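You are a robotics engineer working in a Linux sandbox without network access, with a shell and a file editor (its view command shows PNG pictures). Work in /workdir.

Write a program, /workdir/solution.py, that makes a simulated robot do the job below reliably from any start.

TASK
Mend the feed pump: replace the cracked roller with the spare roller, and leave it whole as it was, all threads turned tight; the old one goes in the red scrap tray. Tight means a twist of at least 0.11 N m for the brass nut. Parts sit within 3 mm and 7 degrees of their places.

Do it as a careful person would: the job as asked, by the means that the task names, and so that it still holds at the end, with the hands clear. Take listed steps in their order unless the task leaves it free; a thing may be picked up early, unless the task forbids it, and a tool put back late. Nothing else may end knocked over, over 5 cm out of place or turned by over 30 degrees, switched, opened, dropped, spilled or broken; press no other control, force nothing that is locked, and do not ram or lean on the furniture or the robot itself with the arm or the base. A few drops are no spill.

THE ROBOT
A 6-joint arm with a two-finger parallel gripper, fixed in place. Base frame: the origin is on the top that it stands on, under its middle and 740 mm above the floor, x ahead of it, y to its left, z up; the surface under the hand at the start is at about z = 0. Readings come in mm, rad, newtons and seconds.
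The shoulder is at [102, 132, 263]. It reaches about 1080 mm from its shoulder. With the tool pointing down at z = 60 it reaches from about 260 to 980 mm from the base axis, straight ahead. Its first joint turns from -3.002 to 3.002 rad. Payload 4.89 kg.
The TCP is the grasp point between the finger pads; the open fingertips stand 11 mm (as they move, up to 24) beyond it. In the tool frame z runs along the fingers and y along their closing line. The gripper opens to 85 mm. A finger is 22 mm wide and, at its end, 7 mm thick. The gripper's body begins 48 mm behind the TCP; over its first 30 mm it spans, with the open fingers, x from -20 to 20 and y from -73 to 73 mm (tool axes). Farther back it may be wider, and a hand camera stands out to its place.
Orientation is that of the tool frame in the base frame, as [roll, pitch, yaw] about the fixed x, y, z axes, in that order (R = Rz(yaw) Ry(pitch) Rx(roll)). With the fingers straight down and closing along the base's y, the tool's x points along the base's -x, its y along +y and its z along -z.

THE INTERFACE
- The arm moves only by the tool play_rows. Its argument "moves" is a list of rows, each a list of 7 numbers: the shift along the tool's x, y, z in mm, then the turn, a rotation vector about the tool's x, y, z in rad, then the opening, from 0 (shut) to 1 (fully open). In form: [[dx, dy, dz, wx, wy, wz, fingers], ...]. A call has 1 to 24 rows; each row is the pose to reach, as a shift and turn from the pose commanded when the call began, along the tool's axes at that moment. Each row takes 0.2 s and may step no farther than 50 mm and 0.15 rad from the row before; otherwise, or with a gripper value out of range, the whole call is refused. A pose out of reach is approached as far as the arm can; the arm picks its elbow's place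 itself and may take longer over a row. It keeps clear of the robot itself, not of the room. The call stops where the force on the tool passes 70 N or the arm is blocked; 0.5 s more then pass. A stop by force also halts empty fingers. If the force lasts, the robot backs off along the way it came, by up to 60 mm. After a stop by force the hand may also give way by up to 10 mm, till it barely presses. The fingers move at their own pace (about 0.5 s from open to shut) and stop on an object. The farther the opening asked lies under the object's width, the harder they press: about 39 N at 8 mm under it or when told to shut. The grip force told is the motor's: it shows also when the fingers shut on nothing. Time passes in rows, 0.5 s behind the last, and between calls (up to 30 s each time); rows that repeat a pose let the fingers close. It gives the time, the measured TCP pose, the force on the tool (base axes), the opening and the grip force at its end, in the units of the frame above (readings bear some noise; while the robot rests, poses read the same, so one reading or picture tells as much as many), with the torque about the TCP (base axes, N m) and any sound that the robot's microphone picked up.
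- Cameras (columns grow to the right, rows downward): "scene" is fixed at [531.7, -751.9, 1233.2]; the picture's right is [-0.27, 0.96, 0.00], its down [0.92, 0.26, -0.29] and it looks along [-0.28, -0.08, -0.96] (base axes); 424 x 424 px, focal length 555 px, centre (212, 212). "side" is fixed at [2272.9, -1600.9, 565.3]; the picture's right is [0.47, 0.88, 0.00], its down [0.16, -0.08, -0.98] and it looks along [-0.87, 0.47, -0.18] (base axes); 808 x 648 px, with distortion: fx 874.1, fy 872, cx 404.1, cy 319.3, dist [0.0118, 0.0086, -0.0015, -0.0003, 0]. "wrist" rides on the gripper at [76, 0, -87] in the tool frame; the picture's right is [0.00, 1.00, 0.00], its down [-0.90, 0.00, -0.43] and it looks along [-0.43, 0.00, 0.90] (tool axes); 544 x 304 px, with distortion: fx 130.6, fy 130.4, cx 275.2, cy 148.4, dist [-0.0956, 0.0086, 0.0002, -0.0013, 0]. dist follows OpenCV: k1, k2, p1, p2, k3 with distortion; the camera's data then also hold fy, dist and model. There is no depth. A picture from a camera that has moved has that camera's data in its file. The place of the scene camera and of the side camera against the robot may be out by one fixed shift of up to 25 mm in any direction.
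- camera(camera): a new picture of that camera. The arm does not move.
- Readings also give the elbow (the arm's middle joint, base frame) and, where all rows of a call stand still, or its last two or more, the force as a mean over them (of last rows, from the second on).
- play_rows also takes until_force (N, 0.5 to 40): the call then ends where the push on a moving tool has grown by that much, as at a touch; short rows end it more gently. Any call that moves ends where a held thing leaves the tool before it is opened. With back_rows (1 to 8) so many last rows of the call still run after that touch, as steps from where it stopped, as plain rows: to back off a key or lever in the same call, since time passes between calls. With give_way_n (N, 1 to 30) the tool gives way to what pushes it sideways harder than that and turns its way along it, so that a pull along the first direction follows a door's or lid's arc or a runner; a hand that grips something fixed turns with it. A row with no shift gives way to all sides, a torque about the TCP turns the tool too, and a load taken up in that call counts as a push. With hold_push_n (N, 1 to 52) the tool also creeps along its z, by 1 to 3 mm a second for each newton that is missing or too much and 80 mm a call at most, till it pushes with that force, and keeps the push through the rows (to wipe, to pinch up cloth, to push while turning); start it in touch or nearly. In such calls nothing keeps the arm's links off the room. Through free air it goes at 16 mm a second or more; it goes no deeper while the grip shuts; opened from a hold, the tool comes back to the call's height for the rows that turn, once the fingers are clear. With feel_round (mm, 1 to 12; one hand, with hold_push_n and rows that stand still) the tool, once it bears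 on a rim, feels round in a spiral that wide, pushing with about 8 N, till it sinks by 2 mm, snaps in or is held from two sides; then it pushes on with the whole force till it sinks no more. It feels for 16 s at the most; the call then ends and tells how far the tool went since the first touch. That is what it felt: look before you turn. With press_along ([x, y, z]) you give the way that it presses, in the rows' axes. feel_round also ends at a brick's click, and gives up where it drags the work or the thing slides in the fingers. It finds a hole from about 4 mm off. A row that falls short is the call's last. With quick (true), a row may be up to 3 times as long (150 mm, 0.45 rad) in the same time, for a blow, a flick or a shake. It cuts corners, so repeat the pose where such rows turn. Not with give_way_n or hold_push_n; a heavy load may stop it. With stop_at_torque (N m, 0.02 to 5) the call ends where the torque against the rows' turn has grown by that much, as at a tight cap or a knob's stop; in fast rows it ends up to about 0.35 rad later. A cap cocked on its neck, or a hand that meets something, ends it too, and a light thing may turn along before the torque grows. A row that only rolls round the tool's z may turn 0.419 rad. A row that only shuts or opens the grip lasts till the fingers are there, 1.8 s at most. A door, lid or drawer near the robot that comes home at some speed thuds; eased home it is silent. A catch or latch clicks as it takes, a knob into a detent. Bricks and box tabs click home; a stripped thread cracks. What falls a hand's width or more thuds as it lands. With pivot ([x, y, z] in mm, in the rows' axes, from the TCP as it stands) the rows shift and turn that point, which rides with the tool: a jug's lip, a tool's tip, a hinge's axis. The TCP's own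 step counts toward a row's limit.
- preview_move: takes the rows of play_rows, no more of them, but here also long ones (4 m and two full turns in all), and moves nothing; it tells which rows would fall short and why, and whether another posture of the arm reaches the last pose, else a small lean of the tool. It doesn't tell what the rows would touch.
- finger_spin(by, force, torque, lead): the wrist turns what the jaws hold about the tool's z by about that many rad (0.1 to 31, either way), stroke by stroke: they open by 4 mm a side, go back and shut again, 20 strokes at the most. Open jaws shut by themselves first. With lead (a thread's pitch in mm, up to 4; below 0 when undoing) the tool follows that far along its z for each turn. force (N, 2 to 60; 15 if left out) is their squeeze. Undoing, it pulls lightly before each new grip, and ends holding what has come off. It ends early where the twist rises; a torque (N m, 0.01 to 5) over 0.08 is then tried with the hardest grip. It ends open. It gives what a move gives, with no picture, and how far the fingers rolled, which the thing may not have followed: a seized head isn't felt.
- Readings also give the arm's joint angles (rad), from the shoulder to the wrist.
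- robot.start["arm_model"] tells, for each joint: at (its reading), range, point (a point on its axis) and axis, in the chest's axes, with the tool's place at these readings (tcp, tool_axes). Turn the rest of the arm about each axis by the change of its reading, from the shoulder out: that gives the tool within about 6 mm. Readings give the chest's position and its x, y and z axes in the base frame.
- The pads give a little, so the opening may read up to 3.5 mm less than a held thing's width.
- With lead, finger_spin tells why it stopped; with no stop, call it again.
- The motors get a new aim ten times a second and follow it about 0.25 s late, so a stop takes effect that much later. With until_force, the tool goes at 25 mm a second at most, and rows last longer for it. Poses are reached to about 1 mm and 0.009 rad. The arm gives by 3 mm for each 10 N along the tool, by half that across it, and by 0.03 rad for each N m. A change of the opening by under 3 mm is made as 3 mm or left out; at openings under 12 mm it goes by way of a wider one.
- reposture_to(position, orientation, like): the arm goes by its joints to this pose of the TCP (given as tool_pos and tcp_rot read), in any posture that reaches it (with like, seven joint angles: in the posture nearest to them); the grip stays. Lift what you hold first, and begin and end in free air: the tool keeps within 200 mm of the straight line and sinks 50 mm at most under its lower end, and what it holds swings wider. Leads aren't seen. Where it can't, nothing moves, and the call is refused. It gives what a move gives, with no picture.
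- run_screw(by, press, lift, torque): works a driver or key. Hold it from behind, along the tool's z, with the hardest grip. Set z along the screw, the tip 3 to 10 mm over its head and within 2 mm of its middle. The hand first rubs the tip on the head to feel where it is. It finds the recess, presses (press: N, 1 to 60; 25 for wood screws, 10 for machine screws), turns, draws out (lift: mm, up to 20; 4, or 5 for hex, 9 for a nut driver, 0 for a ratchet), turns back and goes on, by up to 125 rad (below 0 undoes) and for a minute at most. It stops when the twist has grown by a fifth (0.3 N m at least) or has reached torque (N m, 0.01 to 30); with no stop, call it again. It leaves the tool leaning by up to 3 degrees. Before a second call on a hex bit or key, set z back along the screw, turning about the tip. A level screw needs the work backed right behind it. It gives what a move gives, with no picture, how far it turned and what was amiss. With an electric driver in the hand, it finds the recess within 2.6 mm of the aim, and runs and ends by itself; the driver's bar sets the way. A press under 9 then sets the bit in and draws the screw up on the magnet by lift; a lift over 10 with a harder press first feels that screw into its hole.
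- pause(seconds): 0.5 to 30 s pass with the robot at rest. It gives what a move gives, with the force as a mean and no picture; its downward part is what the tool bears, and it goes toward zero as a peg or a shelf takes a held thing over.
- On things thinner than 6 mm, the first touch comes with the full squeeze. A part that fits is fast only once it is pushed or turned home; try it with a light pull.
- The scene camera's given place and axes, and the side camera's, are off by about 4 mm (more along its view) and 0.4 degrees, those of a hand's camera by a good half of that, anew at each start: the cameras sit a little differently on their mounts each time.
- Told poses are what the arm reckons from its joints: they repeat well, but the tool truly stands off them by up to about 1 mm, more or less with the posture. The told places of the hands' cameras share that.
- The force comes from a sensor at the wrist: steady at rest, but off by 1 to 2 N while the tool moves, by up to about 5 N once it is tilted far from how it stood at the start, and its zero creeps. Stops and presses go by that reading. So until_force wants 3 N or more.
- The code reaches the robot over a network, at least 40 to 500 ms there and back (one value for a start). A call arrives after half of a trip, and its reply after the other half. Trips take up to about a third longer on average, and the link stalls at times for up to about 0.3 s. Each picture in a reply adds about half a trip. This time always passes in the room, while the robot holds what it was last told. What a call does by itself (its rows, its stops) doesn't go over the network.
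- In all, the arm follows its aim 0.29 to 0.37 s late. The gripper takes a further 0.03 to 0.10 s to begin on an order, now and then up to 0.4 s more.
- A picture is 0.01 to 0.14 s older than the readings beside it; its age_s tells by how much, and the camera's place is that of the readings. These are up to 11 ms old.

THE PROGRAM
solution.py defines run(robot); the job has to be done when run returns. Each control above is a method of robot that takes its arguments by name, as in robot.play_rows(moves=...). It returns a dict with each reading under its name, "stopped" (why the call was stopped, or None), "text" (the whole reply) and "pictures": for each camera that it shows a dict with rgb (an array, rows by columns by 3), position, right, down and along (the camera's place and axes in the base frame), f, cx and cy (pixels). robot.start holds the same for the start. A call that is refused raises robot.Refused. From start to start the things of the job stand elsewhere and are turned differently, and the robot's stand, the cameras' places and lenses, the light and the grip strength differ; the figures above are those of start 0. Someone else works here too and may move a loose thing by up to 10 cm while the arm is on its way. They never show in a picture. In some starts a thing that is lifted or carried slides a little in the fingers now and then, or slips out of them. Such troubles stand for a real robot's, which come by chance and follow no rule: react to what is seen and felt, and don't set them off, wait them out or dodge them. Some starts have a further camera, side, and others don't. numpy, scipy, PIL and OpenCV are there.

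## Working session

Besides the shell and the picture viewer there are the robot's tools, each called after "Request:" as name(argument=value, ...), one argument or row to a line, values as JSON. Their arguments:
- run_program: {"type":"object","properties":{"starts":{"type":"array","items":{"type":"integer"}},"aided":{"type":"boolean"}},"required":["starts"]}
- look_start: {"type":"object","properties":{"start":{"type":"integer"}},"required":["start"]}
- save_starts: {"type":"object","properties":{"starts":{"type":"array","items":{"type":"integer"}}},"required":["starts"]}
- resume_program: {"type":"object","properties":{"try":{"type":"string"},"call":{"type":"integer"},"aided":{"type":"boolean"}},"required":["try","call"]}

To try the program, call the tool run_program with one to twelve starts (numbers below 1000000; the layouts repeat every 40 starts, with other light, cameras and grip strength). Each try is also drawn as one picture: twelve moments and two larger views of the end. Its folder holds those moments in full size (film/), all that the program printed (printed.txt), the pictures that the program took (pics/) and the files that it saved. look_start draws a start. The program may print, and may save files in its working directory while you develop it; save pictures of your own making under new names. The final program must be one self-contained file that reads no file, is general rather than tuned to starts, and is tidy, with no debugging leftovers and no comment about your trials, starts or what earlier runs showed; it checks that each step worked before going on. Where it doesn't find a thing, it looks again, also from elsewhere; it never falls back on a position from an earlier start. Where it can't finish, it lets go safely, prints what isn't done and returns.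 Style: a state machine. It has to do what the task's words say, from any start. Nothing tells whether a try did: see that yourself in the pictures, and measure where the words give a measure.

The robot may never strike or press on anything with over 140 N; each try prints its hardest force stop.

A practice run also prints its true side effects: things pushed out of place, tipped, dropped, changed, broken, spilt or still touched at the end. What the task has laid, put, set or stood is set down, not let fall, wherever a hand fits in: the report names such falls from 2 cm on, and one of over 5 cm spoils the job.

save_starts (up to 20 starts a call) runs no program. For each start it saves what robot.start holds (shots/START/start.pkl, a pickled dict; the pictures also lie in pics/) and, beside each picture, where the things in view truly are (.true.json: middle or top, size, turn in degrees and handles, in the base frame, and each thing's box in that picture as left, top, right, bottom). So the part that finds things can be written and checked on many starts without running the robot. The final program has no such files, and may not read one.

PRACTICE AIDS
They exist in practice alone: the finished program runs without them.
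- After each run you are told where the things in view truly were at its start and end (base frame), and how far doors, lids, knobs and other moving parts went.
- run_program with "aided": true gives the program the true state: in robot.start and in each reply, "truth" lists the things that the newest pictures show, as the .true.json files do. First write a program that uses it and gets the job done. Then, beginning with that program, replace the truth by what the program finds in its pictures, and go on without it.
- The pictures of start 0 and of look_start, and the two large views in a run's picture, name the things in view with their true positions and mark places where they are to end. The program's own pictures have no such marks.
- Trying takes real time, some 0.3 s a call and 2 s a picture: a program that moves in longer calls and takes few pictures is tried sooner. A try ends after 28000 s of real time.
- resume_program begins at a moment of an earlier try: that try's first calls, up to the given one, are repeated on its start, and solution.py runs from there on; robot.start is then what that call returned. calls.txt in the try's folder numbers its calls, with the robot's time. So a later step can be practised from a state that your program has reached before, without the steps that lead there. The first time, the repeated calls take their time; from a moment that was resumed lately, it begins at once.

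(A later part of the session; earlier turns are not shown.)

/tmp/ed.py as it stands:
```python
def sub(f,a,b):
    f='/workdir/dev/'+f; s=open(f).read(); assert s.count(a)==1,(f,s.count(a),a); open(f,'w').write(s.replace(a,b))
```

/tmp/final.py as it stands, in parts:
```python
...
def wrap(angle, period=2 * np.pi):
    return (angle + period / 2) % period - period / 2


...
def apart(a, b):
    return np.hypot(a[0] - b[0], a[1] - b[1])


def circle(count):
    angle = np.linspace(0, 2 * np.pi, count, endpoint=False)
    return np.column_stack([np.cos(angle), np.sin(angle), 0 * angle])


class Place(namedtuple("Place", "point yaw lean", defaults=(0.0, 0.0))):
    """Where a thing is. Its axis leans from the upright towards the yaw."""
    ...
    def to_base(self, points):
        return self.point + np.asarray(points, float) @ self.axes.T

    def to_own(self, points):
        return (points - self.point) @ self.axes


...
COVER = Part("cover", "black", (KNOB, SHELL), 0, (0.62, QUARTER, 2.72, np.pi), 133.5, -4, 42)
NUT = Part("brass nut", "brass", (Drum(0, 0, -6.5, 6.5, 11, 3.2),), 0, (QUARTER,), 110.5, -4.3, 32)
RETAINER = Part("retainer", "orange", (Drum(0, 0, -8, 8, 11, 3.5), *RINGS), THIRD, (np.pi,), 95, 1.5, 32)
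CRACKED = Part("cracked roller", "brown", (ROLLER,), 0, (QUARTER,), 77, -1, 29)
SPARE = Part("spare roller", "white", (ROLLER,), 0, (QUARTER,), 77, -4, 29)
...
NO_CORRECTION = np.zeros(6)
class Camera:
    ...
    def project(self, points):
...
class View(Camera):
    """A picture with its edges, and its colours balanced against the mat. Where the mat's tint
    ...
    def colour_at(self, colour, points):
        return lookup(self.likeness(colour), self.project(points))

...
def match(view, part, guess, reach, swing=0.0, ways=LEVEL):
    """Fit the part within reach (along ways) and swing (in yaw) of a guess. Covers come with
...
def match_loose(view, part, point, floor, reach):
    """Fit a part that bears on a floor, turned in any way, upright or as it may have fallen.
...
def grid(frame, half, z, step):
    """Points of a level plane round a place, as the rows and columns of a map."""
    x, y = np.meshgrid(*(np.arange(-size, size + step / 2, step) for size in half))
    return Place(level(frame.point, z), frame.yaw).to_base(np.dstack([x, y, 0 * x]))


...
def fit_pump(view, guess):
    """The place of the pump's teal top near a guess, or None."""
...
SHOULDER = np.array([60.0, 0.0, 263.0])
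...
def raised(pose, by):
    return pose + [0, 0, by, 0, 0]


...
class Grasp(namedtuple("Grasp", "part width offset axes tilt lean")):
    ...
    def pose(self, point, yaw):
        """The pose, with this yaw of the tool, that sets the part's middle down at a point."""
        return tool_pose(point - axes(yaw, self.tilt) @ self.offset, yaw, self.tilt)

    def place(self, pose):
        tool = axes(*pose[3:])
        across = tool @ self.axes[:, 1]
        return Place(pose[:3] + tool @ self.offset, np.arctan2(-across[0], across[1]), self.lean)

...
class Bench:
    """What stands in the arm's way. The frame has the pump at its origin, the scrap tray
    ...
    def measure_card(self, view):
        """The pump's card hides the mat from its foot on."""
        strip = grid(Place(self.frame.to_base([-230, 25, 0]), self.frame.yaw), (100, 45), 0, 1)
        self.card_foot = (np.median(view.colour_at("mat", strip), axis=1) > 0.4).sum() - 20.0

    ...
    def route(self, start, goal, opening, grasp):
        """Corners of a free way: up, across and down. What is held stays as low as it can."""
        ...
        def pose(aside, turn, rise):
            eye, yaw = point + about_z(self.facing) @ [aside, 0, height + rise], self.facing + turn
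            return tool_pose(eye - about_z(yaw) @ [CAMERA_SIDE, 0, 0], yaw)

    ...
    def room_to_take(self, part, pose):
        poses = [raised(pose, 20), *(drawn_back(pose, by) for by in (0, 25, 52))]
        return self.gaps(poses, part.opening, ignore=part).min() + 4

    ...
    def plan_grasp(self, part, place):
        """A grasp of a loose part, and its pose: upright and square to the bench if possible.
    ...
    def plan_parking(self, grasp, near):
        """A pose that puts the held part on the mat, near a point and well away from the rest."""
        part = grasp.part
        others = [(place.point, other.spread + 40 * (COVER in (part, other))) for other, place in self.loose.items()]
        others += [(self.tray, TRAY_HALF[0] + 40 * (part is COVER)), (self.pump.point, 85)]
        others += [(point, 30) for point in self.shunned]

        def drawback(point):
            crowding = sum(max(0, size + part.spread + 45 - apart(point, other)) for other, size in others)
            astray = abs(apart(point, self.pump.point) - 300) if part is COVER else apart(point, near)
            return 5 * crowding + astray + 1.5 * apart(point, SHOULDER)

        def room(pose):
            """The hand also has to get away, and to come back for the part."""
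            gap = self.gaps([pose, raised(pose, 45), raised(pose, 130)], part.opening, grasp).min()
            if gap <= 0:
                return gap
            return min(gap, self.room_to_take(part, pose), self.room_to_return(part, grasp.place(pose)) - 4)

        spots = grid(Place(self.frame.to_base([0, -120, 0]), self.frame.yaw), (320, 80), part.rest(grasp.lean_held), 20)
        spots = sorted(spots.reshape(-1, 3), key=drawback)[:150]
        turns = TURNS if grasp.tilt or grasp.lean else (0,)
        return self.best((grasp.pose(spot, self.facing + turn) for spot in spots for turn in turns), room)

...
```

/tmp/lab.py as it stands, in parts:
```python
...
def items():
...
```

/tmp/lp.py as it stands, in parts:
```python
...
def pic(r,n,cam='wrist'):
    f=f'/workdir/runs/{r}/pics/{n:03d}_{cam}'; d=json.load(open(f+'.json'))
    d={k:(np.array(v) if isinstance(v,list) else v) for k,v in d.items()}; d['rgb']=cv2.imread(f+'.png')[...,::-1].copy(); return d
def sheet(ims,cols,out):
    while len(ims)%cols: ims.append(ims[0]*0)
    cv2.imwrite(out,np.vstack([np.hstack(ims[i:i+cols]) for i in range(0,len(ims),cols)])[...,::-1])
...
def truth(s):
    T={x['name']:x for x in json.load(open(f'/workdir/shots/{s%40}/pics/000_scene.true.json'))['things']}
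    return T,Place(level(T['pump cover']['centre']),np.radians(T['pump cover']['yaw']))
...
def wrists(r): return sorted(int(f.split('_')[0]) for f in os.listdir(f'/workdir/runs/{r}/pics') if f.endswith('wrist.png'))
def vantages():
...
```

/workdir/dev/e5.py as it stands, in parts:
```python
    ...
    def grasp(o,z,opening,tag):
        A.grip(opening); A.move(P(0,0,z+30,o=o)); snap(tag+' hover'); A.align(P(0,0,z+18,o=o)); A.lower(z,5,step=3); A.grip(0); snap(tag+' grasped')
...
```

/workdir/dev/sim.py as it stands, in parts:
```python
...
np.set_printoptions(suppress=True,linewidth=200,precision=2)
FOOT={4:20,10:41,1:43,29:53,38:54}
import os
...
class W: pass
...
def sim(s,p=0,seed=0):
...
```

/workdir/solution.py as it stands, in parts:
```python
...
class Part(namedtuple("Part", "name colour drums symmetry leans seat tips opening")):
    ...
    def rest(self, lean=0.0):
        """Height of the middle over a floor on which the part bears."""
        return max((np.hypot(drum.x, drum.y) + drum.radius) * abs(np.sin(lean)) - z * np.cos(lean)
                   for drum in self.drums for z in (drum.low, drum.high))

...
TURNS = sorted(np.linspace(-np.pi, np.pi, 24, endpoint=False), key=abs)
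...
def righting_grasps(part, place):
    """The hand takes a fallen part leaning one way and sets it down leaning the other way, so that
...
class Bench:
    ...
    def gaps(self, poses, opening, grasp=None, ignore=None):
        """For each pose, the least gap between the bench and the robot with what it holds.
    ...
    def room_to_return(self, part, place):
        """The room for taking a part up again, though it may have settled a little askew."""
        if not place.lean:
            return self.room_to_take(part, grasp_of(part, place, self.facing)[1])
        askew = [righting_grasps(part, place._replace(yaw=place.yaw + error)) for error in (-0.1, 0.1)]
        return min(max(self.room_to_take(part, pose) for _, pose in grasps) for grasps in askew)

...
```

```bash
cd /workdir; sed -n 1,200p dev/p1.py
```

```text
"""Mend the feed pump: swap its cracked roller for the spare one.

The job is a state machine (Job). Parts are found in the wrist camera's pictures by fitting
their outlines, every way of the arm is checked against a model of the bench, and every contact
is made under a force limit. Lengths are in mm, angles in rad, forces in N, in the base frame.
"""
import contextlib
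import itertools
from collections import namedtuple
from enum import Enum

import cv2
import numpy as np
from scipy.optimize import least_squares
from scipy.spatial.transform import Rotation

UP = np.array([0.0, 0.0, 1.0])
QUARTER = np.pi / 2


class Trouble(Exception):
    """A step did not work out."""


class NoRoom(Trouble):
    """No pose or way is free for the arm, or it does not reach that far."""


def wrap(angle, period=2 * np.pi):
    return (angle + period / 2) % period - period / 2


def ramp(value, low, high):
    return np.clip((value - low) / (high - low), 0, 1)


def about_z(angle):
    c, s = np.cos(angle), np.sin(angle)
    return np.array([[c, -s, 0], [s, c, 0], [0, 0, 1]])


def about_y(angle):
    c, s = np.cos(angle), np.sin(angle)
    return np.array([[c, 0, s], [0, 1, 0], [-s, 0, c]])


def level(point, z=0.0):
    return np.array([point[0], point[1], z])


def apart(a, b):
    return np.hypot(a[0] - b[0], a[1] - b[1])


def circle(count):
    angle = np.linspace(0, 2 * np.pi, count, endpoint=False)
    return np.column_stack([np.cos(angle), np.sin(angle), 0 * angle])


class Place(namedtuple("Place", "point yaw lean", defaults=(0.0, 0.0))):
    """Where a thing is. Its axis leans from the upright towards the yaw."""

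    @property
    def axes(self):
        return about_z(self.yaw) @ about_y(self.lean)

    def end_towards(self, way):
        """This place or the one with the ends swapped, whichever has its axis nearer to a way."""
        return self if self.axes[:, 2] @ way >= 0 else Place(self.point, self.yaw + np.pi, np.pi - self.lean)

    def to_base(self, points):
        return self.point + np.asarray(points, float) @ self.axes.T

    def to_own(self, points):
        return (points - self.point) @ self.axes


# ---------------------------------------------------------------------------- the pump's parts

class Drum(namedtuple("Drum", "x y low high radius hole")):
    clear = property(lambda self: self.hole == self.radius)


class Part(namedtuple("Part", "name colour drums symmetry leans seat tips opening")):
    """A part is located by the middle of its first drum, by which it is gripped: seat is that
    point's height in the pump, and the fingertips go down to tips above it. The shape repeats
    after a turn by symmetry (0: it is round). leans are the ways in which it lies after a fall."""

    spread = property(lambda self: max(np.hypot(drum.x, drum.y) + drum.radius for drum in self.drums))

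    def colour_seen(self, lean):
        """Of the fallen cover, the thin rim shows as well as the knob."""
        return "black with lines" if lean and self.drums[-1].clear else self.colour

    def rest(self, lean=0.0):
        """Height of the middle over a floor on which the part bears."""
        return max((np.hypot(drum.x, drum.y) + drum.radius) * abs(np.sin(lean)) - z * np.cos(lean)
                   for drum in self.drums for z in (drum.low, drum.high))

    def footprint(self, place):
        """Standing drums (x, y, radius, top) that cover the part at a place."""
        sin, cos = abs(np.sin(place.lean)), abs(np.cos(place.lean))
        for x, y, low, high, radius, _ in self.drums:
            middle, half = place.to_base([x, y, (low + high) / 2]), (high - low) / 2
            yield middle[0], middle[1], np.hypot(radius, half * sin), middle[2] + radius * sin + half * cos


THIRD = 2 * np.pi / 3
PINS = np.array([about_z(k * THIRD) @ [0, -23, 0] for k in range(3)])
ROLLER, KNOB, SHELL = Drum(0, 0, -10, 10, 9, 4.2), Drum(0, 0, -7.5, 7.5, 12, 0), Drum(0, 0, -78.5, -7.5, 50, 50)
RINGS = tuple(Drum(x, y, -8, -1, 7.5, 3.5) for x, y, _ in PINS)
KNOB_RADII = np.arange(10.25, 13.3, 0.5)

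COVER = Part("cover", "black", (KNOB, SHELL), 0, (0.62, QUARTER, 2.72, np.pi), 133.5, -4, 42)
NUT = Part("brass nut", "brass", (Drum(0, 0, -6.5, 6.5, 11, 3.2),), 0, (QUARTER,), 110.5, -4.3, 32)
RETAINER = Part("retainer", "orange", (Drum(0, 0, -8, 8, 11, 3.5), *RINGS), THIRD, (np.pi,), 95, 1.5, 32)
CRACKED = Part("cracked roller", "brown", (ROLLER,), 0, (QUARTER,), 77, -1, 29)
SPARE = Part("spare roller", "white", (ROLLER,), 0, (QUARTER,), 77, -4, 29)

BODY_HALF, BODY_TOP = np.array([65.0, 60.0]), 54.0
HEAD_RADIUS, ROTOR_TOP, PIN_TOP, STUD_TOP = 44.0, 67.0, 94.0, 114.0
THREAD, PITCH = 8.0, 1.0
# What stands up from the body, as (x, y, radius, top): rotor, stud, pins and the tube's track.
HEAD = ((0, 0, HEAD_RADIUS, ROTOR_TOP), (0, 0, 11, STUD_TOP + 3), *((x, y, 9, PIN_TOP) for x, y, _ in PINS),
        *((x, y, 7, 88) for x, y, _ in 38 * circle(20)[:11]))
TRAY_HALF, TRAY_TOP, TRAY_FLOOR = np.array([46.5, 39.5]), 22.0, 4.0


def rollers_on(pins):
    """The sound rollers on these pins of the rotor, as one shape to look for."""
    drums = tuple(ROLLER._replace(x=PINS[k, 0], y=PINS[k, 1]) for k in pins)
    return SPARE._replace(name="rotor", symmetry=2 * np.pi, drums=drums)


def outline(part, place, eye):
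    """Edge points, their tangents and surface points that the eye sees, from the part's middle.
    A clear drum shows only the near side of its dark rim, and only when it has fallen over."""
    eye, radial = place.to_own(eye), circle(28)
    along = np.cross(UP, radial)
    edges, tangents, surface = [], [], []
    for drum in part.drums:
        centre = np.array([drum.x, drum.y, 0.0])
        rim = centre + drum.radius * radial
        facing = ((eye - rim) * radial).sum(1) > 0
        if drum.clear:
            nearest = radial @ eye > 0.6 * np.hypot(*eye[:2])
            seen = (facing | nearest | (eye[2] < drum.low)) & bool(place.lean)
            edges += [centre + (drum.radius + 1) * radial[seen] + drum.low * UP] * 2
            tangents += [along[seen]] * 2
            surface.append(rim[seen] + (drum.low + 1) * UP)
            continue
        for z, cap_seen in ((drum.high, eye[2] > drum.high), (drum.low, eye[2] < drum.low)):
            edges.append(rim[facing | cap_seen] + z * UP)
            tangents.append(along[facing | cap_seen])
            if cap_seen:
                surface.append(centre + (drum.radius + drum.hole) / 2 * radial[::2] + z * UP)
            if cap_seen and drum.hole:
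                edges.append(centre + drum.hole * radial[::2] + z * UP)
                tangents.append(along[::2])
        flanks = facing != np.roll(facing, 1)
        for z in np.linspace(drum.low, drum.high, 7)[1:-1]:
            edges.append(rim[flanks] + z * UP)
            tangents.append(np.tile(UP, (flanks.sum(), 1)))
            if place.lean == QUARTER:
                surface.append(rim[np.roll(facing, 3) & np.roll(facing, -3)][::2] + z * UP)
    edges, tangents, surface = np.vstack(edges), np.vstack(tangents), np.vstack(surface)
    seen, back = in_sight(part, edges, eye), place.axes.T
    return edges[seen] @ back, tangents[seen] @ back, surface[in_sight(part, surface, eye)] @ back


def in_sight(part, points, eye):
    """Which points no other drum of the part hides."""
    sight = (eye - points) / np.linalg.norm(eye - points, axis=1)[:, None]
    x, y, z = np.moveaxis(points + np.arange(0, 30, 2.0)[:, None, None] * sight, -1, 0)
    hidden = np.zeros(len(points), bool)
    for drum in (drum for drum in part.drums if not drum.clear):
        away = np.hypot(x - drum.x, y - drum.y) - drum.radius
        hidden |= (away[0] > 0.5) & ((away < -0.5) & (drum.low < z) & (z < drum.high)).any(0)
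    return ~hidden


# ---------------------------------------------------------------------------- pictures

MAT_TINT = np.array([-0.20, 0.14])  # log(red / green) and log(blue / green) of the mat
NO_CORRECTION = np.zeros(6)


class Camera:
    """Where a picture was taken from; mount (a shift and a turn) corrects the told place."""

    def __init__(self, picture, mount):
        told = np.column_stack([picture["right"], picture["down"], picture["along"]])
        self.axes = told @ Rotation.from_rotvec(mount[3:]).as_matrix()
        self.eye = picture["position"] + told @ mount[:3]
        self.focal = np.array([picture["f"], picture.get("fy", picture["f"])])
        self.centre = np.array([picture["cx"], picture["cy"]])
        self.distortion = picture.get("dist", np.zeros(5))

    def project(self, points):
        x, y, z = np.moveaxis((points - self.eye) @ self.axes, -1, 0)
```

```bash
cd /workdir; nproc; cat > /tmp/t19.py <<'EOF'
import os,sys
os.environ['FLIP']='1'
sys.argv=['x']
src=open('/workdir/dev/sim.py').read().split("if __name__")[0]
exec(src)
for s in (19,):
    ok=sim(s,0,0); print(ok,W.out,W.parks,W.fail,W.t, W.foot)
    print(W.F, W.F.to_own(SHOULDER))
    print({k.name:W.F.to_own(v.point).round() for k,v in W.at.items()})
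EOF
python3 /tmp/t19.py; cat > /tmp/t19b.py <<'EOF'
exec(open('/tmp/lp.py').read())
T,F=truth(6019)
for n in wrists('046_start6019')[-14:]:
    p=pic('046_start6019',n); print(n, F.to_own(p['position']), p['along']@F.axes)
EOF
python3 /tmp/t19b.py
```

```text
2
True ['Could not screw the brass nut on tight: the nut is upside down', 'The pump is mended.'] [('cov', -300, -40), ('bra', -140, -40), ('ret', -100, -120), ('cra', 260, -19), ('Gspa', np.float64(0.0), np.float64(0.2)), ('bra', -160, -60, 'L'), ('Gbra', np.float64(-2.1), np.float64(-0.6)), ('bra', -160, -80, 'L'), ('Gbra', np.float64(-1.6), np.float64(0.6)), ('bra', -160, -40)] [] 236.37822365760803 62
Place(point=array([ 115., -760.,    0.]), yaw=np.float64(0.0), lean=0.0) [-55. 760. 263.]
{'cover': array([  0.,   0., 134.]), 'brass nut': array([  0.,   0., 117.]), 'retainer': array([ 0.,  0., 95.]), 'cracked roller': array([260., -19.,  14.]), 'spare roller': array([20., 12., 77.])}
268 [ -1.1   1.3 239.6] [-0.   -0.43 -0.9 ]
270 [  1.   19.  425.5] [-0.   -0.43 -0.9 ]
272 [-104.4  -61.6  172.3] [-0.   -0.43 -0.9 ]
274 [ -0.8   1.1 225.4] [-0.   -0.43 -0.9 ]
276 [-103.1  -60.   137.6] [-0.   -0.43 -0.9 ]
292 [-159.6  -57.7  137.5] [-0.   -0.42 -0.91]
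311 [-158.1  -37.3  136.9] [-0.   -0.43 -0.9 ]
314 [-153.1    9.2  158.7] [ 0.   -0.24 -0.97]
329 [-139.9  -40.9  137.1] [-0.01 -0.43 -0.9 ]
332 [-139.9   -1.5  143.9] [-0.01 -0.43 -0.9 ]
362 [  0.9  19.4 425.8] [-0.   -0.43 -0.9 ]
364 [-100.2  -37.   137.1] [ 0.   -0.43 -0.9 ]
366 [ -2.2   2.2 225.7] [-0.   -0.43 -0.9 ]
368 [-99.1 -37.4 137.5] [ 0.   -0.43 -0.9 ]
```

```bash
cd /workdir; export FLIP=1; for r in 'range(0,10)' 'range(10,20)' 'range(20,30)' 'range(30,40)'; do (timeout 560 python3 dev/sim.py "$r" 0 '[0]' v | cut -c1-260 > "/tmp/flip_$r.txt" &) ; done; sleep 200; cat /tmp/flip_*
```

```text
(no output)
```

```bash
cd /workdir; pkill -f sim.py; cat > /tmp/t19c.py <<'EOF'
import time
exec(open('/tmp/lp.py').read())
T,F=truth(6019)
B=Bench(F); B.tray=F.to_base([270,-5,0]); B.card_foot=62; B.fitted={SPARE,RETAINER}
B.loose={COVER:Place(F.to_base([-300,-40,78.5])),CRACKED:Place(F.to_base([260,-19,14]))}
for foot in (60,62,64):
  B.card_foot=foot
  for yaw in (0,0.1):
    pl=Place(F.to_base([-100,-37,6.5]),yaw,np.pi); B.loose[NUT]=pl
    t=time.time(); g,pose=B.plan_grasp(NUT,pl); print(foot,'grasp',F.to_own(pose[:3]),wrap(pose[3]-B.facing),pose[4],'->',g.tilt,g.lean,B.room_to_take(NUT,pose),time.time()-t)
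    del B.loose[NUT]
    p=raised(pose,20); t=time.time()
    try:
        q=B.plan_parking(g,p); print(' park',F.to_own(q[:3]),wrap(q[3]-B.facing),q[4],time.time()-t)
        t=time.time(); r=B.route(p,raised(q,38),21,g); print(' route',[(F.to_own(c[:3]).round().tolist(),round(wrap(c[3]-B.facing),2),round(c[4],2)) for c in r],time.time()-t)
    except Trouble as e: print(' fail',e,time.time()-t)
EOF
python3 /tmp/t19c.py
```

```text
60 grasp [-108.71  -39.33   27.64] -1.3089969389957468 0.7 -> -0.5999999999999999 1.5707963267948966 12.123121253417015 0.09147191047668457
 park [-122.04 -100.     26.68] -1.5707963267948966 -0.5999999999999999 4.559016227722168
 route [([-122.0, -100.0, 65.0], np.float64(-1.57), np.float64(-0.6))] 0.02450394630432129
60 grasp [-107.39  -39.8    28.22] 1.9325957145940462 -0.6 -> 0.6999999999999998 1.5707963267948966 16.740506779178723 0.07625532150268555
 park [-141.19  -80.     25.76] 1.5707963267948966 0.6999999999999998 3.7610204219818115
 route [([-141.0, -80.0, 64.0], np.float64(1.57), np.float64(0.7))] 0.018031835556030273
62 grasp [-108.71  -39.33   27.64] -1.3089969389957468 0.7 -> -0.5999999999999999 1.5707963267948966 12.528591906781287 0.0668785572052002
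 park [-122.04 -100.     26.68] -1.5707963267948966 -0.5999999999999999 4.543716907501221
 route [([-122.0, -100.0, 65.0], np.float64(-1.57), np.float64(-0.6))] 0.02440023422241211
62 grasp [-107.39  -39.8    28.22] 1.9325957145940462 -0.6 -> 0.6999999999999998 1.5707963267948966 16.740506779178723 0.08706092834472656
 park [-141.19  -80.     25.76] 1.5707963267948966 0.6999999999999998 3.9725804328918457
 route [([-141.0, -80.0, 64.0], np.float64(1.57), np.float64(0.7))] 0.025801420211791992
64 grasp [-108.71  -39.33   27.64] -1.3089969389957468 0.7 -> -0.5999999999999999 1.5707963267948966 12.962437541606828 0.09276914596557617
 park [-122.04 -100.     26.68] -1.5707963267948966 -0.5999999999999999 4.626838684082031
 route [([-122.0, -100.0, 65.0], np.float64(-1.57), np.float64(-0.6))] 0.024046659469604492
64 grasp [-107.39  -39.8    28.22] 1.9325957145940462 -0.6 -> 0.6999999999999998 1.5707963267948966 16.740506779178723 0.08773040771484375
 park [-141.19  -80.     25.76] 1.5707963267948966 0.6999999999999998 3.970241069793701
 route [([-141.0, -80.0, 64.0], np.float64(1.57), np.float64(0.7))] 0.025145530700683594
```

```bash
cd /workdir; cat > /tmp/t19d.py <<'EOF'
exec(open('/tmp/lp.py').read())
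T,F=truth(6019); r='046_start6019'
ims=[]
for n in (329,332,364,368):
    p=pic(r,n); v=View(p,NO_CORRECTION,None)
    pt=F.to_own(p['position']); pt=F.to_base([pt[0],pt[1] if n>340 else -40,0])
    s=match_loose(v,NUT,pt,0,12); print(n,F.to_own(s.place.point),s.place.yaw,s.place.lean,s.edge,s.colour)
    ims.append(p['rgb'])
sheet(ims,2,'/tmp/v.png')
EOF
python3 /tmp/t19d.py; ls runs/046_start6019/film | head -20
```

```text
329 [-137.7   -52.35    6.5 ] 0.0 0.0 0.029483842652742415 0.0
332 [-143.7   -51.11    6.5 ] 0.0 0.0 0.07912806751270954 0.0
364 [-96.33 -36.53   6.5 ] 0.0 0.0 0.5375502249969463 0.98849475
368 [-96.3 -36.7   6.5] 0.0 0.0 0.5137086644020248 0.99228144
00_0s.png
01_19s.png
02_56s.png
03_82s.png
04_104s.png
05_131s.png
06_187s.png
07_236s.png
08_296s.png
09_373s.png
10_525s.png
11_641s.png
```

View /tmp/v.png

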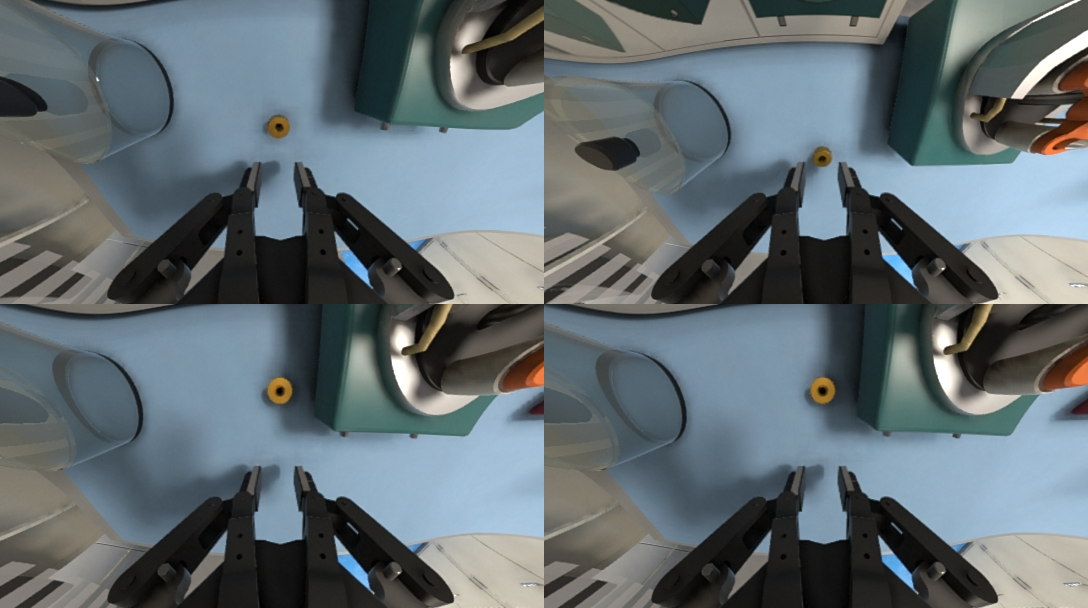

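```bash
cd /workdir; cat > /tmp/t19c.py <<'EOF'
import time
exec(open('/tmp/lp.py').read())
T,F=truth(6019); r='046_start6019'
v=View(pic(r,362),NO_CORRECTION,None)
F2=fit_pump(v,F); print(F,F2)
B=Bench(F2); B.tray=F.to_base([270,-5,0]); B.measure_card(v); print(B.card_foot); B.fitted={SPARE,RETAINER}
s=match(v,COVER,Place(F.to_base([-295,-40,78.5])),12); print(F.to_own(s.place.point),s.sure)
B.loose={COVER:s.place,CRACKED:Place(F.to_base([260,-19,14]))}
for x,y in ((-96.3,-36.7),(-96,-36),(-97,-37.5)):
    pl=Place(F.to_base([x,y,6.5]),np.pi,np.pi); B.loose[NUT]=pl
    t=time.time(); g,pose=B.plan_grasp(NUT,pl); print('grasp',F.to_own(pose[:3]),wrap(pose[3]-B.facing),pose[4],'->',g.tilt,g.lean,B.room_to_take(NUT,pose),time.time()-t)
    del B.loose[NUT]
    p=raised(pose,20); t=time.time()
    try:
        q=B.plan_parking(g,p); print(' park',F.to_own(q[:3]),wrap(q[3]-B.facing),q[4],time.time()-t)
        t=time.time(); r=B.route(p,raised(q,38),21,g); print(' route',[(F.to_own(c[:3]).round().tolist(),round(wrap(c[3]-B.facing),2),round(c[4],2)) for c in r],time.time()-t)
    except Trouble as e: print(' fail',e,time.time()-t)
EOF
python3 /tmp/t19c.py
```

```text
Place(point=array([ 115., -760.,    0.]), yaw=np.float64(0.0), lean=0.0) Place(point=array([ 115.03, -757.  ,    0.  ]), yaw=np.float64(-0.009999999999999343), lean=0.0)
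34.0
[-297.17  -36.38   78.5 ] True
grasp [-103.94  -38.75   28.22] 1.8425957145940455 -0.6 -> 0.6999999999999998 1.5707963267948966 9.492312353671647 0.5198445320129395
 fail there is no room for the arm 3.552309989929199
grasp [-103.64  -38.05   28.22] 1.8425957145940455 -0.6 -> 0.6999999999999998 1.5707963267948966 9.435662036709207 0.5480818748474121
 fail there is no room for the arm 3.7305054664611816
grasp [-104.64  -39.55   28.22] 1.8425957145940455 -0.6 -> 0.6999999999999998 1.5707963267948966 9.28690323980016 0.5669338703155518
 fail there is no room for the arm 3.589829444885254
```

View /workdir/runs/046_start6019/film/11_641s.png

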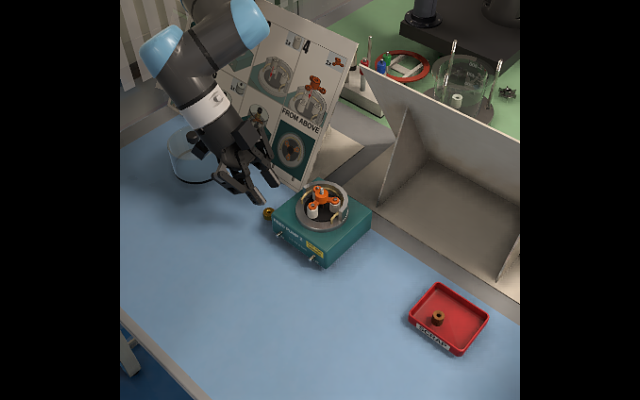

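```bash
cd /workdir; cat > /tmp/t19e.py <<'EOF'
exec(open('/tmp/lp.py').read())
T,F=truth(6019); r='046_start6019'
print([ (k,F.to_own(np.array(v['centre'])).round(),v['yaw']) for k,v in T.items() if 'leaflet' in k])
ims=[]
for n in wrists(r):
    p=pic(r,n); o=F.to_own(p['position'])
    if o[2]>400 and np.hypot(o[0],o[1]-16)<15:
        v=View(p,NO_CORRECTION,None); B=Bench(fit_pump(v,F) or F); B.measure_card(v); print(n,B.card_foot,end='; ')
        strip = grid(Place(B.frame.to_base([-230, 25, 0]), B.frame.yaw), (100, 45), 0, 1)
        if not ims or n==362:
            print(np.median(v.colour_at('mat',strip),axis=1)[::3])
            im=cv2.resize(p['rgb'],None,fx=3,fy=3,interpolation=cv2.INTER_CUBIC)
            for q in v.project(np.array([strip[0,0],strip[0,-1],strip[-1,0],strip[-1,-1]])): cv2.circle(im,tuple(((q+.5)*3).astype(int).tolist()),3,(255,0,0),-1)
            ims.append(im[0:500,300:1000])
sheet(ims,2,'/tmp/v.png')
EOF
python3 /tmp/t19e.py
```

```text
[('fermenter leaflet', array([165., 196., 133.]), 180.0), ('rotor leaflet', array([531., 140., 133.]), 90.0)]
5 37.0; [1.  1.  1.  1.  1.  1.  1.  1.  1.  1.  1.  1.  1.  1.  1.  1.  1.  1.  1.  0.3 0.  0.  0.  0.  0.  0.  0.  0.  0.  0.  0. ]
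8 37.0; 10 37.0; 36 38.0; 64 38.0; 146 38.0; 266 35.0; 270 35.0; 362 34.0; [1.   1.   1.   1.   1.   1.   1.   1.   1.   1.   1.   1.   1.   1.   1.   1.   1.   0.93 0.28 0.   0.   0.   0.   0.   0.   0.   0.   0.   0.   0.   0.  ]
```

View /tmp/v.png

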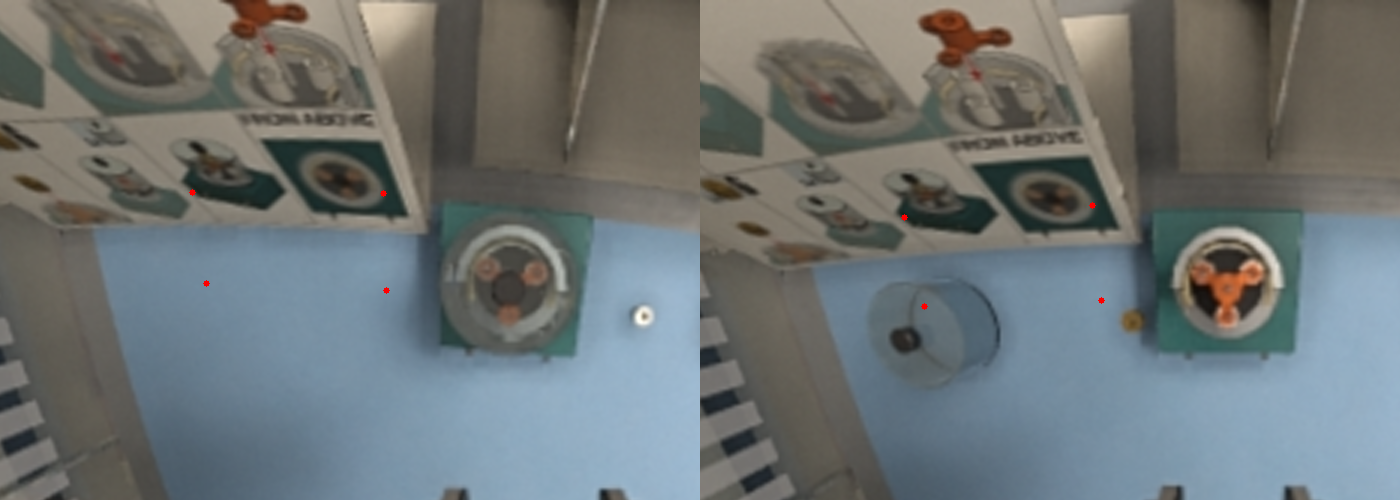

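```bash
cd /workdir; md5sum solution.py; cat > /tmp/t19f.py <<'EOF'
import time
exec(open('/tmp/lp.py').read())
T,F=truth(6019); r='046_start6019'
v=View(pic(r,362),NO_CORRECTION,None)
F2=fit_pump(v,F)
B=Bench(F2); B.tray=F.to_base([270,-5,0]); B.measure_card(v); B.fitted={SPARE,RETAINER}
s=match(v,COVER,Place(F.to_base([-295,-40,78.5])),12)
B.loose={COVER:s.place,CRACKED:Place(F.to_base([260,-19,14]))}
pl=Place(F.to_base([-96.3,-36.7,6.5]),np.pi,np.pi)
B.loose[NUT]=pl
opts=[(B.room_to_take(NUT,p),round(wrap(p[3]-B.facing),2),p[4],g) for g,p in righting_grasps(NUT,pl)]
for o in sorted(opts,key=lambda o:-o[0])[:8]: print(np.round(o[:3],2))
del B.loose[NUT]
for tilt in (-0.6,0.7):
    g=[o[3] for o in opts if abs(o[3].tilt-tilt)<.01][0]
    res=[]
    spots = grid(Place(B.frame.to_base([0, -120, 0]), B.frame.yaw), (320, 80), NUT.rest(g.lean_held), 20).reshape(-1,3)
    for sp in spots:
        for turn in TURNS:
            pose=g.pose(sp,B.facing+turn)
            a=B.gaps([pose, raised(pose, 45), raised(pose, 130)], NUT.opening, g)
            if a.min()>0: res.append((B.frame.to_own(sp)[:2].round().tolist(),round(turn,2),round(a.min(),1),round(B.room_to_take(NUT,pose),1),round(B.room_to_return(NUT,g.place(pose))-4,1)))
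    print(tilt,len(res)); 
    for x in sorted(res,key=lambda x:-min(x[2:]))[:8]: print('  ',x)
EOF
time python3 /tmp/t19f.py
```

```text
2af0acc792ba46d860d8fb0c68ccceae  solution.py
[ 9.49  1.84 -0.6 ]
[ 8.46 -1.3   0.7 ]
[ 2.19  2.1  -0.6 ]
[ 0.28 -1.56  0.7 ]
[-1.72  1.58 -0.6 ]
[-11.28   1.32  -0.6 ]
[-13.    -2.08  -0.6 ]
[-13.15   1.06   0.7 ]
-0.6 60
   ([-140.0, -100.0], np.float64(-1.57), np.float64(1.4), np.float64(5.4), np.float64(-0.1))
   ([-160.0, -100.0], np.float64(-1.57), np.float64(0.9), np.float64(4.9), np.float64(-1.3))
   ([-180.0, -100.0], np.float64(-1.57), np.float64(0.3), np.float64(4.3), np.float64(-2.5))
   ([-60.0, -120.0], np.float64(1.57), np.float64(0.8), np.float64(4.8), np.float64(-3.1))
   ([-40.0, -120.0], np.float64(1.57), np.float64(1.7), np.float64(5.7), np.float64(-4.3))
   ([-100.0, -100.0], np.float64(1.57), np.float64(1.6), np.float64(5.6), np.float64(-4.5))
   ([140.0, -100.0], np.float64(1.83), np.float64(2.3), np.float64(6.3), np.float64(-7.9))
   ([-100.0, -80.0], np.float64(1.83), np.float64(2.1), np.float64(1.3), np.float64(-8.9))
0.7 33
   ([140.0, -80.0], np.float64(-1.57), np.float64(0.4), np.float64(4.4), np.float64(-9.1))
   ([200.0, -60.0], np.float64(-1.31), np.float64(4.5), np.float64(8.5), np.float64(-9.2))
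   ([160.0, -80.0], np.float64(-1.31), np.float64(3.5), np.float64(7.5), np.float64(-9.7))
   ([180.0, -80.0], np.float64(-1.31), np.float64(2.6), np.float64(6.6), np.float64(-9.8))
   ([200.0, -80.0], np.float64(-1.31), np.float64(1.5), np.float64(5.5), np.float64(-9.8))
   ([180.0, -60.0], np.float64(-1.31), np.float64(5.7), np.float64(9.7), np.float64(-9.9))
   ([160.0, -60.0], np.float64(-1.31), np.float64(3.4), np.float64(7.4), np.float64(-10.8))
   ([-220.0, -60.0], np.float64(1.31), np.float64(0.0), np.float64(4.0), np.float64(-16.4))
real	0m16.785s
user	0m16.173s
sys	0m0.184s
```

```bash
cd /workdir; cat > /tmp/feet.py <<'EOF'
exec(open('/tmp/lp.py').read())
import collections
out=collections.defaultdict(list)
for s,(r,n) in vantages().items():
    if len(out[s%40])>=3: continue
    T,F=truth(s); v=View(pic(r,n),NO_CORRECTION,None); B=Bench(F); B.measure_card(v); out[s%40].append(int(B.card_foot))
print({k:out[k] for k in sorted(out)})
print({k:int(np.median(out[k])) for k in sorted(out)})
print({k:int(apart(truth(k)[1].point,SHOULDER)) for k in range(40)})
EOF
time python3 /tmp/feet.py; cat /tmp/ed.py
```

```text
{0: [66, 67], 1: [50], 2: [70], 3: [68], 4: [23], 5: [66], 6: [71], 7: [65], 8: [64, 66, 70], 9: [71, 64], 10: [46], 11: [67], 12: [67, 61, 66], 13: [64], 14: [67], 15: [68], 16: [67], 17: [71], 18: [70], 19: [39], 20: [70], 21: [67], 22: [65], 23: [69], 24: [66], 25: [67], 26: [68], 27: [67], 28: [68], 29: [56], 33: [67], 34: [44, 41]}
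{0: 66, 1: 50, 2: 70, 3: 68, 4: 23, 5: 66, 6: 71, 7: 65, 8: 66, 9: 67, 10: 46, 11: 67, 12: 66, 13: 64, 14: 67, 15: 68, 16: 67, 17: 71, 18: 70, 19: 39, 20: 70, 21: 67, 22: 65, 23: 69, 24: 66, 25: 67, 26: 68, 27: 67, 28: 68, 29: 56, 33: 67, 34: 42}
{0: 775, 1: 728, 2: 739, 3: 719, 4: 719, 5: 767, 6: 721, 7: 767, 8: 751, 9: 775, 10: 718, 11: 767, 12: 728, 13: 767, 14: 767, 15: 675, 16: 719, 17: 761, 18: 767, 19: 761, 20: 775, 21: 775, 22: 767, 23: 739, 24: 767, 25: 767, 26: 767, 27: 767, 28: 705, 29: 721, 30: 767, 31: 717, 32: 721, 33: 767, 34: 767, 35: 751, 36: 767, 37: 719, 38: 705, 39: 767}
def sub(f,a,b):
    f='/workdir/dev/'+f; s=open(f).read(); assert s.count(a)==1,(f,s.count(a),a); open(f,'w').write(s.replace(a,b))
real	0m3.907s
user	0m3.624s
sys	0m0.211s
```

```bash
cd /workdir; python3 - <<'EOF'
exec(open('/tmp/ed.py').read())
sub('sim.py',"FOOT={4:20,10:41,1:43,29:53,38:54}","FOOT={4:20,10:41,1:43,29:53,38:54,19:34,34:39}")
sub('p2.py','''            """The hand also has to get away, and to come back for the part."""
            gap = self.gaps([pose, raised(pose, 45), raised(pose, 130)], part.opening, grasp).min()
            if gap <= 0:
                return gap
            return min(gap, self.room_to_take(part, pose), self.room_to_return(part, grasp.place(pose)) - 4)
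''','''            """The hand also has to get away, and to come back for the part. A spot from which a
            fallen part can only be moved on as it lies is the last choice."""
            gap = self.gaps([pose, raised(pose, 45), raised(pose, 130)], part.opening, grasp).min()
            if gap <= 0:
                return gap
            gap = min(gap, self.room_to_take(part, pose))
            return min(gap, max(self.room_to_return(part, grasp.place(pose)) - 4, gap / 100))
''')
sub('p2.py',"key=drawback)[:150]","key=drawback)")
EOF
cat dev/p1.py dev/p2.py dev/p3.py > /tmp/final.py
export FLIP=1; (timeout 570 python3 dev/sim.py '[19,34,4]' 0 '[0]' v > /tmp/f1.txt &) ; timeout 570 python3 dev/sim.py '[10,1,0,29]' 0 '[0]' v > /tmp/f2.txt; sleep 20; cut -c1-420 /tmp/f1.txt /tmp/f2.txt
```

```text
10/0 ok  29s cov,-320,-40 bra,-100,-100 ret,140,-80 cra,260,-19 bra,-140,-60,L Gbra,-1.3,0.7 bra,-120,-120,L Gbra,-1.6,-0.5 bra,-140,-40 ARM 18 HAND 13  Could not screw the brass nut on tight: the nut is upside down
1/0 ok  15s cov,-320,-40 bra,-140,-40 ret,160,-60 cra,260,-19 bra,-140,-40,L Gbra,2.4,-0.6 bra,-120,-120,L Gbra,-1.6,-0.5 bra,-140,-40 ARM 20 HAND 11  Could not screw the brass nut on tight: the nut is upside down
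0/0 ok  23s cov,-300,-40 bra,-80,-120 ret,40,-120 cra,260,-19 bra,-120,-60,L Gbra,-1.3,0.7 bra,-160,-100,L Gbra,-1.6,0.6 bra,-140,-60 ARM 8 HAND 7  Could not screw the brass nut on tight: the nut is upside down
29/0 ok  4s cov,-300,-40 bra,-100,-100 ret,160,-60 cra,260,-19 bra,-140,-40,L Gbra,-1.0,0.7 bra,-120,-120,L Gbra,-1.6,-0.5 bra,-140,-40 ARM 24 HAND 13  Could not screw the brass nut on tight: the nut is upside down
```

```bash
sleep 120; cut -c1-600 /tmp/f1.txt; pgrep -fa sim.py
```

```text
19/0 ok  219s cov,-300,-40 bra,-140,-80 ret,-60,-120 cra,260,-19 Gspa,0.0,0.2 bra,-100,-40,L Gbra,1.8,-0.6 bra,180,-40,L Gbra,-1.3,0.0 bra,-100,-60,L Gbra,1.8,-0.5 bra,-160,-40 Gbra,0.0,0.2 bra,-140,-80 ARM 10 HAND 5  Could not screw the brass nut on tight: the nut is upside down
5737 timeout 570 python3 dev/sim.py [19,34,4] 0 [0] v
```

```bash
cd /workdir; unset FLIP; timeout 570 python3 dev/sim.py '[19,34]' 0.6 '[1,2,3,4,5,6]' | cut -c1-330; cut -c1-600 /tmp/f1.txt
```

```text
34/2 ok  5s MOVED,cov,-335,-126 Gcov,0.0,-0.2 cov,-300,-40 ARM 4 ('fit_retainer/fetch/fetch/pick_up/take/lower', [11, -192, 36], 0.3, -0.35) HAND 13  
19/5 ok  21s MOVED,cov,-342,-104 Gcov,0.0,-0.2 cov,-300,-40 ARM 8 HAND 1 ('fit_roller/fetch/fetch/pick_up/take/lower', [96, 61, 32], 0.8, 0.65)  
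34/5 ok  4s MOVED,cov,-365,-44 ARM 4 ('fit_retainer/fetch/fetch/pick_up/take/lower', [-17, -195, 36], 0.1, -0.35) HAND 13  
34/6 ok  3s MOVED,cov,-367,-88 ARM 3 ('fit_retainer/fetch/fetch/pick_up/take/lower', [-85, -196, 36], -2.7, 0.35) HAND 13  
19/0 ok  219s cov,-300,-40 bra,-140,-80 ret,-60,-120 cra,260,-19 Gspa,0.0,0.2 bra,-100,-40,L Gbra,1.8,-0.6 bra,180,-40,L Gbra,-1.3,0.0 bra,-100,-60,L Gbra,1.8,-0.5 bra,-160,-40 Gbra,0.0,0.2 bra,-140,-80 ARM 10 HAND 5  Could not screw the brass nut on tight: the nut is upside down
```

```bash
cd /workdir; export FLIP=1; (timeout 3000 python3 dev/sim.py '[19,34,4]+list(range(0,40,2))' 0 '[0]' v > /tmp/f1.txt &) ; (timeout 3000 python3 dev/sim.py 'range(1,40,2)' 0 '[0]' v > /tmp/f2.txt &); sleep 560; cat /tmp/f1.txt /tmp/f2.txt | sed -E 's/cov.*cra,[-0-9,]+//; s/Could not screw the brass nut on tight: the nut is upside down//' | cut -c1-260
```

```text
19/0 ok  43s  Gspa,0.0,0.2 bra,-100,-40,L Gbra,1.8,-0.6 bra,180,-40,L Gbra,-1.3,0.0 bra,-100,-60,L Gbra,1.8,-0.5 bra,-160,-40 Gbra,0.0,0.2 bra,-140,-80 ARM 10 HAND 5  
34/0 ok  39s  bra,-100,-40,L Gbra,2.1,-0.6 bra,180,-40,L Gbra,-1.3,0.0 bra,-160,-40,L Gbra,-2.1,-0.5 bra,-160,-40 ARM 10 HAND 13  
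4/0 ok  5s  bra,-140,-60,L Gbra,2.4,-0.6 bra,-40,-140,L Gbra,-1.6,-0.5 bra,-140,-40 ARM 23 HAND 13  
0/0 ok  7s  bra,-120,-60,L Gbra,-1.3,0.7 bra,-160,-100,L Gbra,-1.6,0.6 bra,-140,-60 ARM 8 HAND 7  
2/0 ok  2s  bra,-140,-40,L Gbra,2.4,-0.6 bra,-140,-100,L Gbra,-1.6,-0.5 bra,-140,-40 ARM 22 HAND 13  
4/0 ok  5s  bra,-140,-60,L Gbra,2.4,-0.6 bra,-40,-140,L Gbra,-1.6,-0.5 bra,-140,-40 ARM 23 HAND 13  
6/0 ok  2s  bra,-140,-40,L Gbra,2.1,-0.6 bra,-140,-100,L Gbra,-1.6,-0.5 bra,-140,-40 ARM 24 HAND 12  
8/0 ok  2s  Gspa,0.0,0.2 bra,-140,-40,L Gbra,2.4,-0.6 bra,-160,-120,L Gbra,1.6,-0.5 bra,-140,-40 ARM 15 HAND 8  
10/0 ok  5s  bra,-140,-60,L Gbra,-1.3,0.7 bra,-120,-120,L Gbra,-1.6,-0.5 bra,-140,-40 ARM 18 HAND 13  
12/0 ok  3s  bra,-140,-40,L Gbra,2.4,-0.6 bra,-120,-120,L Gbra,-1.6,-0.5 bra,-140,-40 ARM 25 HAND 11  
14/0 ok  33s  Gspa,0.0,0.2 bra,-180,-60,L Gbra,1.3,0.7 bra,-140,-100,L Gbra,-1.6,0.6 bra,-140,-80 ARM 14 HAND 7  
16/0 ok  2s  bra,-140,-40,L Gbra,2.6,-0.6 bra,-140,-100,L Gbra,-1.6,-0.5 bra,-140,-40 ARM 25 HAND 13  
18/0 ok  32s  bra,-180,-60,L Gbra,1.3,0.7 bra,-140,-100,L Gbra,-1.6,0.6 bra,-140,-80 ARM 14 HAND 7  
20/0 ok  7s  Gspa,0.0,0.35 bra,-120,-60,L Gbra,-1.3,0.7 bra,-160,-100,L Gbra,-1.6,0.6 bra,-140,-60 ARM 8 HAND 7  
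22/0 ok  31s  Gspa,0.0,0.2 bra,-180,-60,L Gbra,1.3,0.7 bra,-140,-100,L Gbra,-1.6,0.6 bra,-140,-80 ARM 14 HAND 7  
24/0 ok  32s  bra,-180,-60,L Gbra,1.3,0.7 bra,-140,-100,L Gbra,-1.6,0.6 bra,-140,-80 ARM 14 HAND 7  
26/0 ok  33s  bra,-180,-60,L Gbra,1.3,0.7 bra,-140,-100,L Gbra,-1.6,0.6 bra,-140,-80 ARM 14 HAND 7  
28/0 ok  38s  Gspa,0.0,0.2 bra,20,-160,L Gbra,1.3,-0.6 bra,40,-160,L Gbra,1.3,0.6 bra,60,-140 ARM 12 HAND 12  
30/0 ok  34s  Gspa,0.3,-0.35 spa,-40,-140 bra,-180,-60,L Gbra,1.3,0.7 bra,-140,-100,L Gbra,-1.6,0.6 bra,-140,-80 ARM 14 HAND 7  
32/0 ok  2s  bra,-140,-40,L Gbra,2.1,-0.6 bra,-140,-100,L Gbra,-1.6,-0.5 bra,-140,-40 ARM 24 HAND 13  
34/0 ok  40s  bra,-100,-40,L Gbra,2.1,-0.6 bra,180,-40,L Gbra,-1.3,0.0 bra,-160,-40,L Gbra,-2.1,-0.5 bra,-160,-40 ARM 10 HAND 13  
36/0 ok  34s  Gspa,0.0,0.35 bra,-180,-60,L Gbra,1.3,0.7 bra,-140,-100,L Gbra,-1.6,0.6 bra,-140,-80 ARM 14 HAND 7  
38/0 ok  37s  Gspa,0.0,0.2 bra,20,-160,L Gbra,1.3,-0.6 bra,40,-160,L Gbra,1.3,0.6 bra,60,-140 ARM 16 HAND 12  
1/0 ok  5s  bra,-140,-40,L Gbra,2.4,-0.6 bra,-120,-120,L Gbra,-1.6,-0.5 bra,-140,-40 ARM 20 HAND 11  
3/0 ok  2s  bra,-140,-40,L Gbra,2.6,-0.6 bra,-140,-100,L Gbra,-1.6,-0.5 bra,-140,-40 ARM 25 HAND 10  
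5/0 ok  33s  bra,-180,-60,L Gbra,1.3,0.7 bra,-140,-100,L Gbra,-1.6,0.6 bra,-140,-80 ARM 14 HAND 7  
7/0 ok  33s  bra,-180,-60,L Gbra,1.3,0.7 bra,-140,-100,L Gbra,-1.6,0.6 bra,-140,-80 ARM 14 HAND 7  
9/0 ok  7s  bra,-120,-60,L Gbra,-1.3,0.7 bra,-160,-100,L Gbra,-1.6,0.6 bra,-140,-60 ARM 8 HAND 7  
11/0 ok  33s  bra,-180,-60,L Gbra,1.3,0.7 bra,-140,-100,L Gbra,-1.6,0.6 bra,-140,-80 ARM 14 HAND 7  
13/0 ok  33s  bra,-180,-60,L Gbra,1.3,0.7 bra,-140,-100,L Gbra,-1.6,0.6 bra,-140,-80 ARM 14 HAND 7  
15/0 ok  6s  bra,-140,-40,L Gbra,1.8,-0.6 bra,-40,-160,L Gbra,-1.8,-0.5 bra,-20,-140 ARM 21 HAND 13  
17/0 ok  35s  Gspa,0.8,0.35 bra,-200,-40,L Gbra,-2.1,-0.6 bra,-160,-80,L Gbra,-1.6,0.6 bra,-160,-40 ARM 2 ('fit_nut/fetch/fetch/park/set_down/retreat', [-115, -80, 56], 1.6, 0.7) HAND 12  
19/0 ok  41s  Gspa,0.0,0.2 bra,-100,-40,L Gbra,1.8,-0.6 bra,180,-40,L Gbra,-1.3,0.0 bra,-100,-60,L Gbra,1.8,-0.5 bra,-160,-40 Gbra,0.0,0.2 bra,-140,-80 ARM 10 HAND 5  
21/0 ok  7s  bra,-120,-60,L Gbra,-1.3,0.7 bra,-160,-100,L Gbra,-1.6,0.6 bra,-140,-60 ARM 8 HAND 7  
23/0 ok  2s  bra,-140,-40,L Gbra,2.4,-0.6 bra,-140,-100,L Gbra,-1.6,-0.5 bra,-140,-40 ARM 22 HAND 13  
25/0 ok  33s  Gspa,1.3,0.0 bra,-180,-60,L Gbra,1.3,0.7 bra,-140,-100,L Gbra,-1.6,0.6 bra,-140,-80 ARM 14 HAND 7  
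27/0 ok  33s  Gspa,-0.8,0.2 bra,-180,-60,L Gbra,1.3,0.7 bra,-140,-100,L Gbra,-1.6,0.6 bra,-140,-80 ARM 14 HAND 7  
29/0 ok  2s  bra,-140,-40,L Gbra,-1.0,0.7 bra,-120,-120,L Gbra,-1.6,-0.5 bra,-140,-40 ARM 24 HAND 13  
31/0 ok  7s  bra,-120,-60,L Gbra,2.1,-0.6 bra,-140,-100,L Gbra,-1.6,-0.5 bra,-140,-40 ARM 17 HAND 13  
33/0 ok  35s  Gspa,0.0,0.5 spa,-180,-100 bra,-180,-60,L Gbra,1.3,0.7 bra,-140,-100,L Gbra,-1.6,0.6 bra,-140,-80 ARM 14 HAND 7  
35/0 ok  2s  Gspa,-0.5,0.2 bra,-140,-40,L Gbra,2.4,-0.6 bra,-160,-120,L Gbra,1.6,-0.5 bra,-140,-40 ARM 15 HAND 8  
37/0 ok  3s  bra,-140,-40,L Gbra,2.6,-0.6 bra,-140,-100,L Gbra,-1.6,-0.5 bra,-140,-40 ARM 25 HAND 13  
39/0 ok  33s  bra,-180,-60,L Gbra,1.3,0.7 bra,-140,-100,L Gbra,-1.6,0.6 bra,-140,-80 ARM 14 HAND 7  
```

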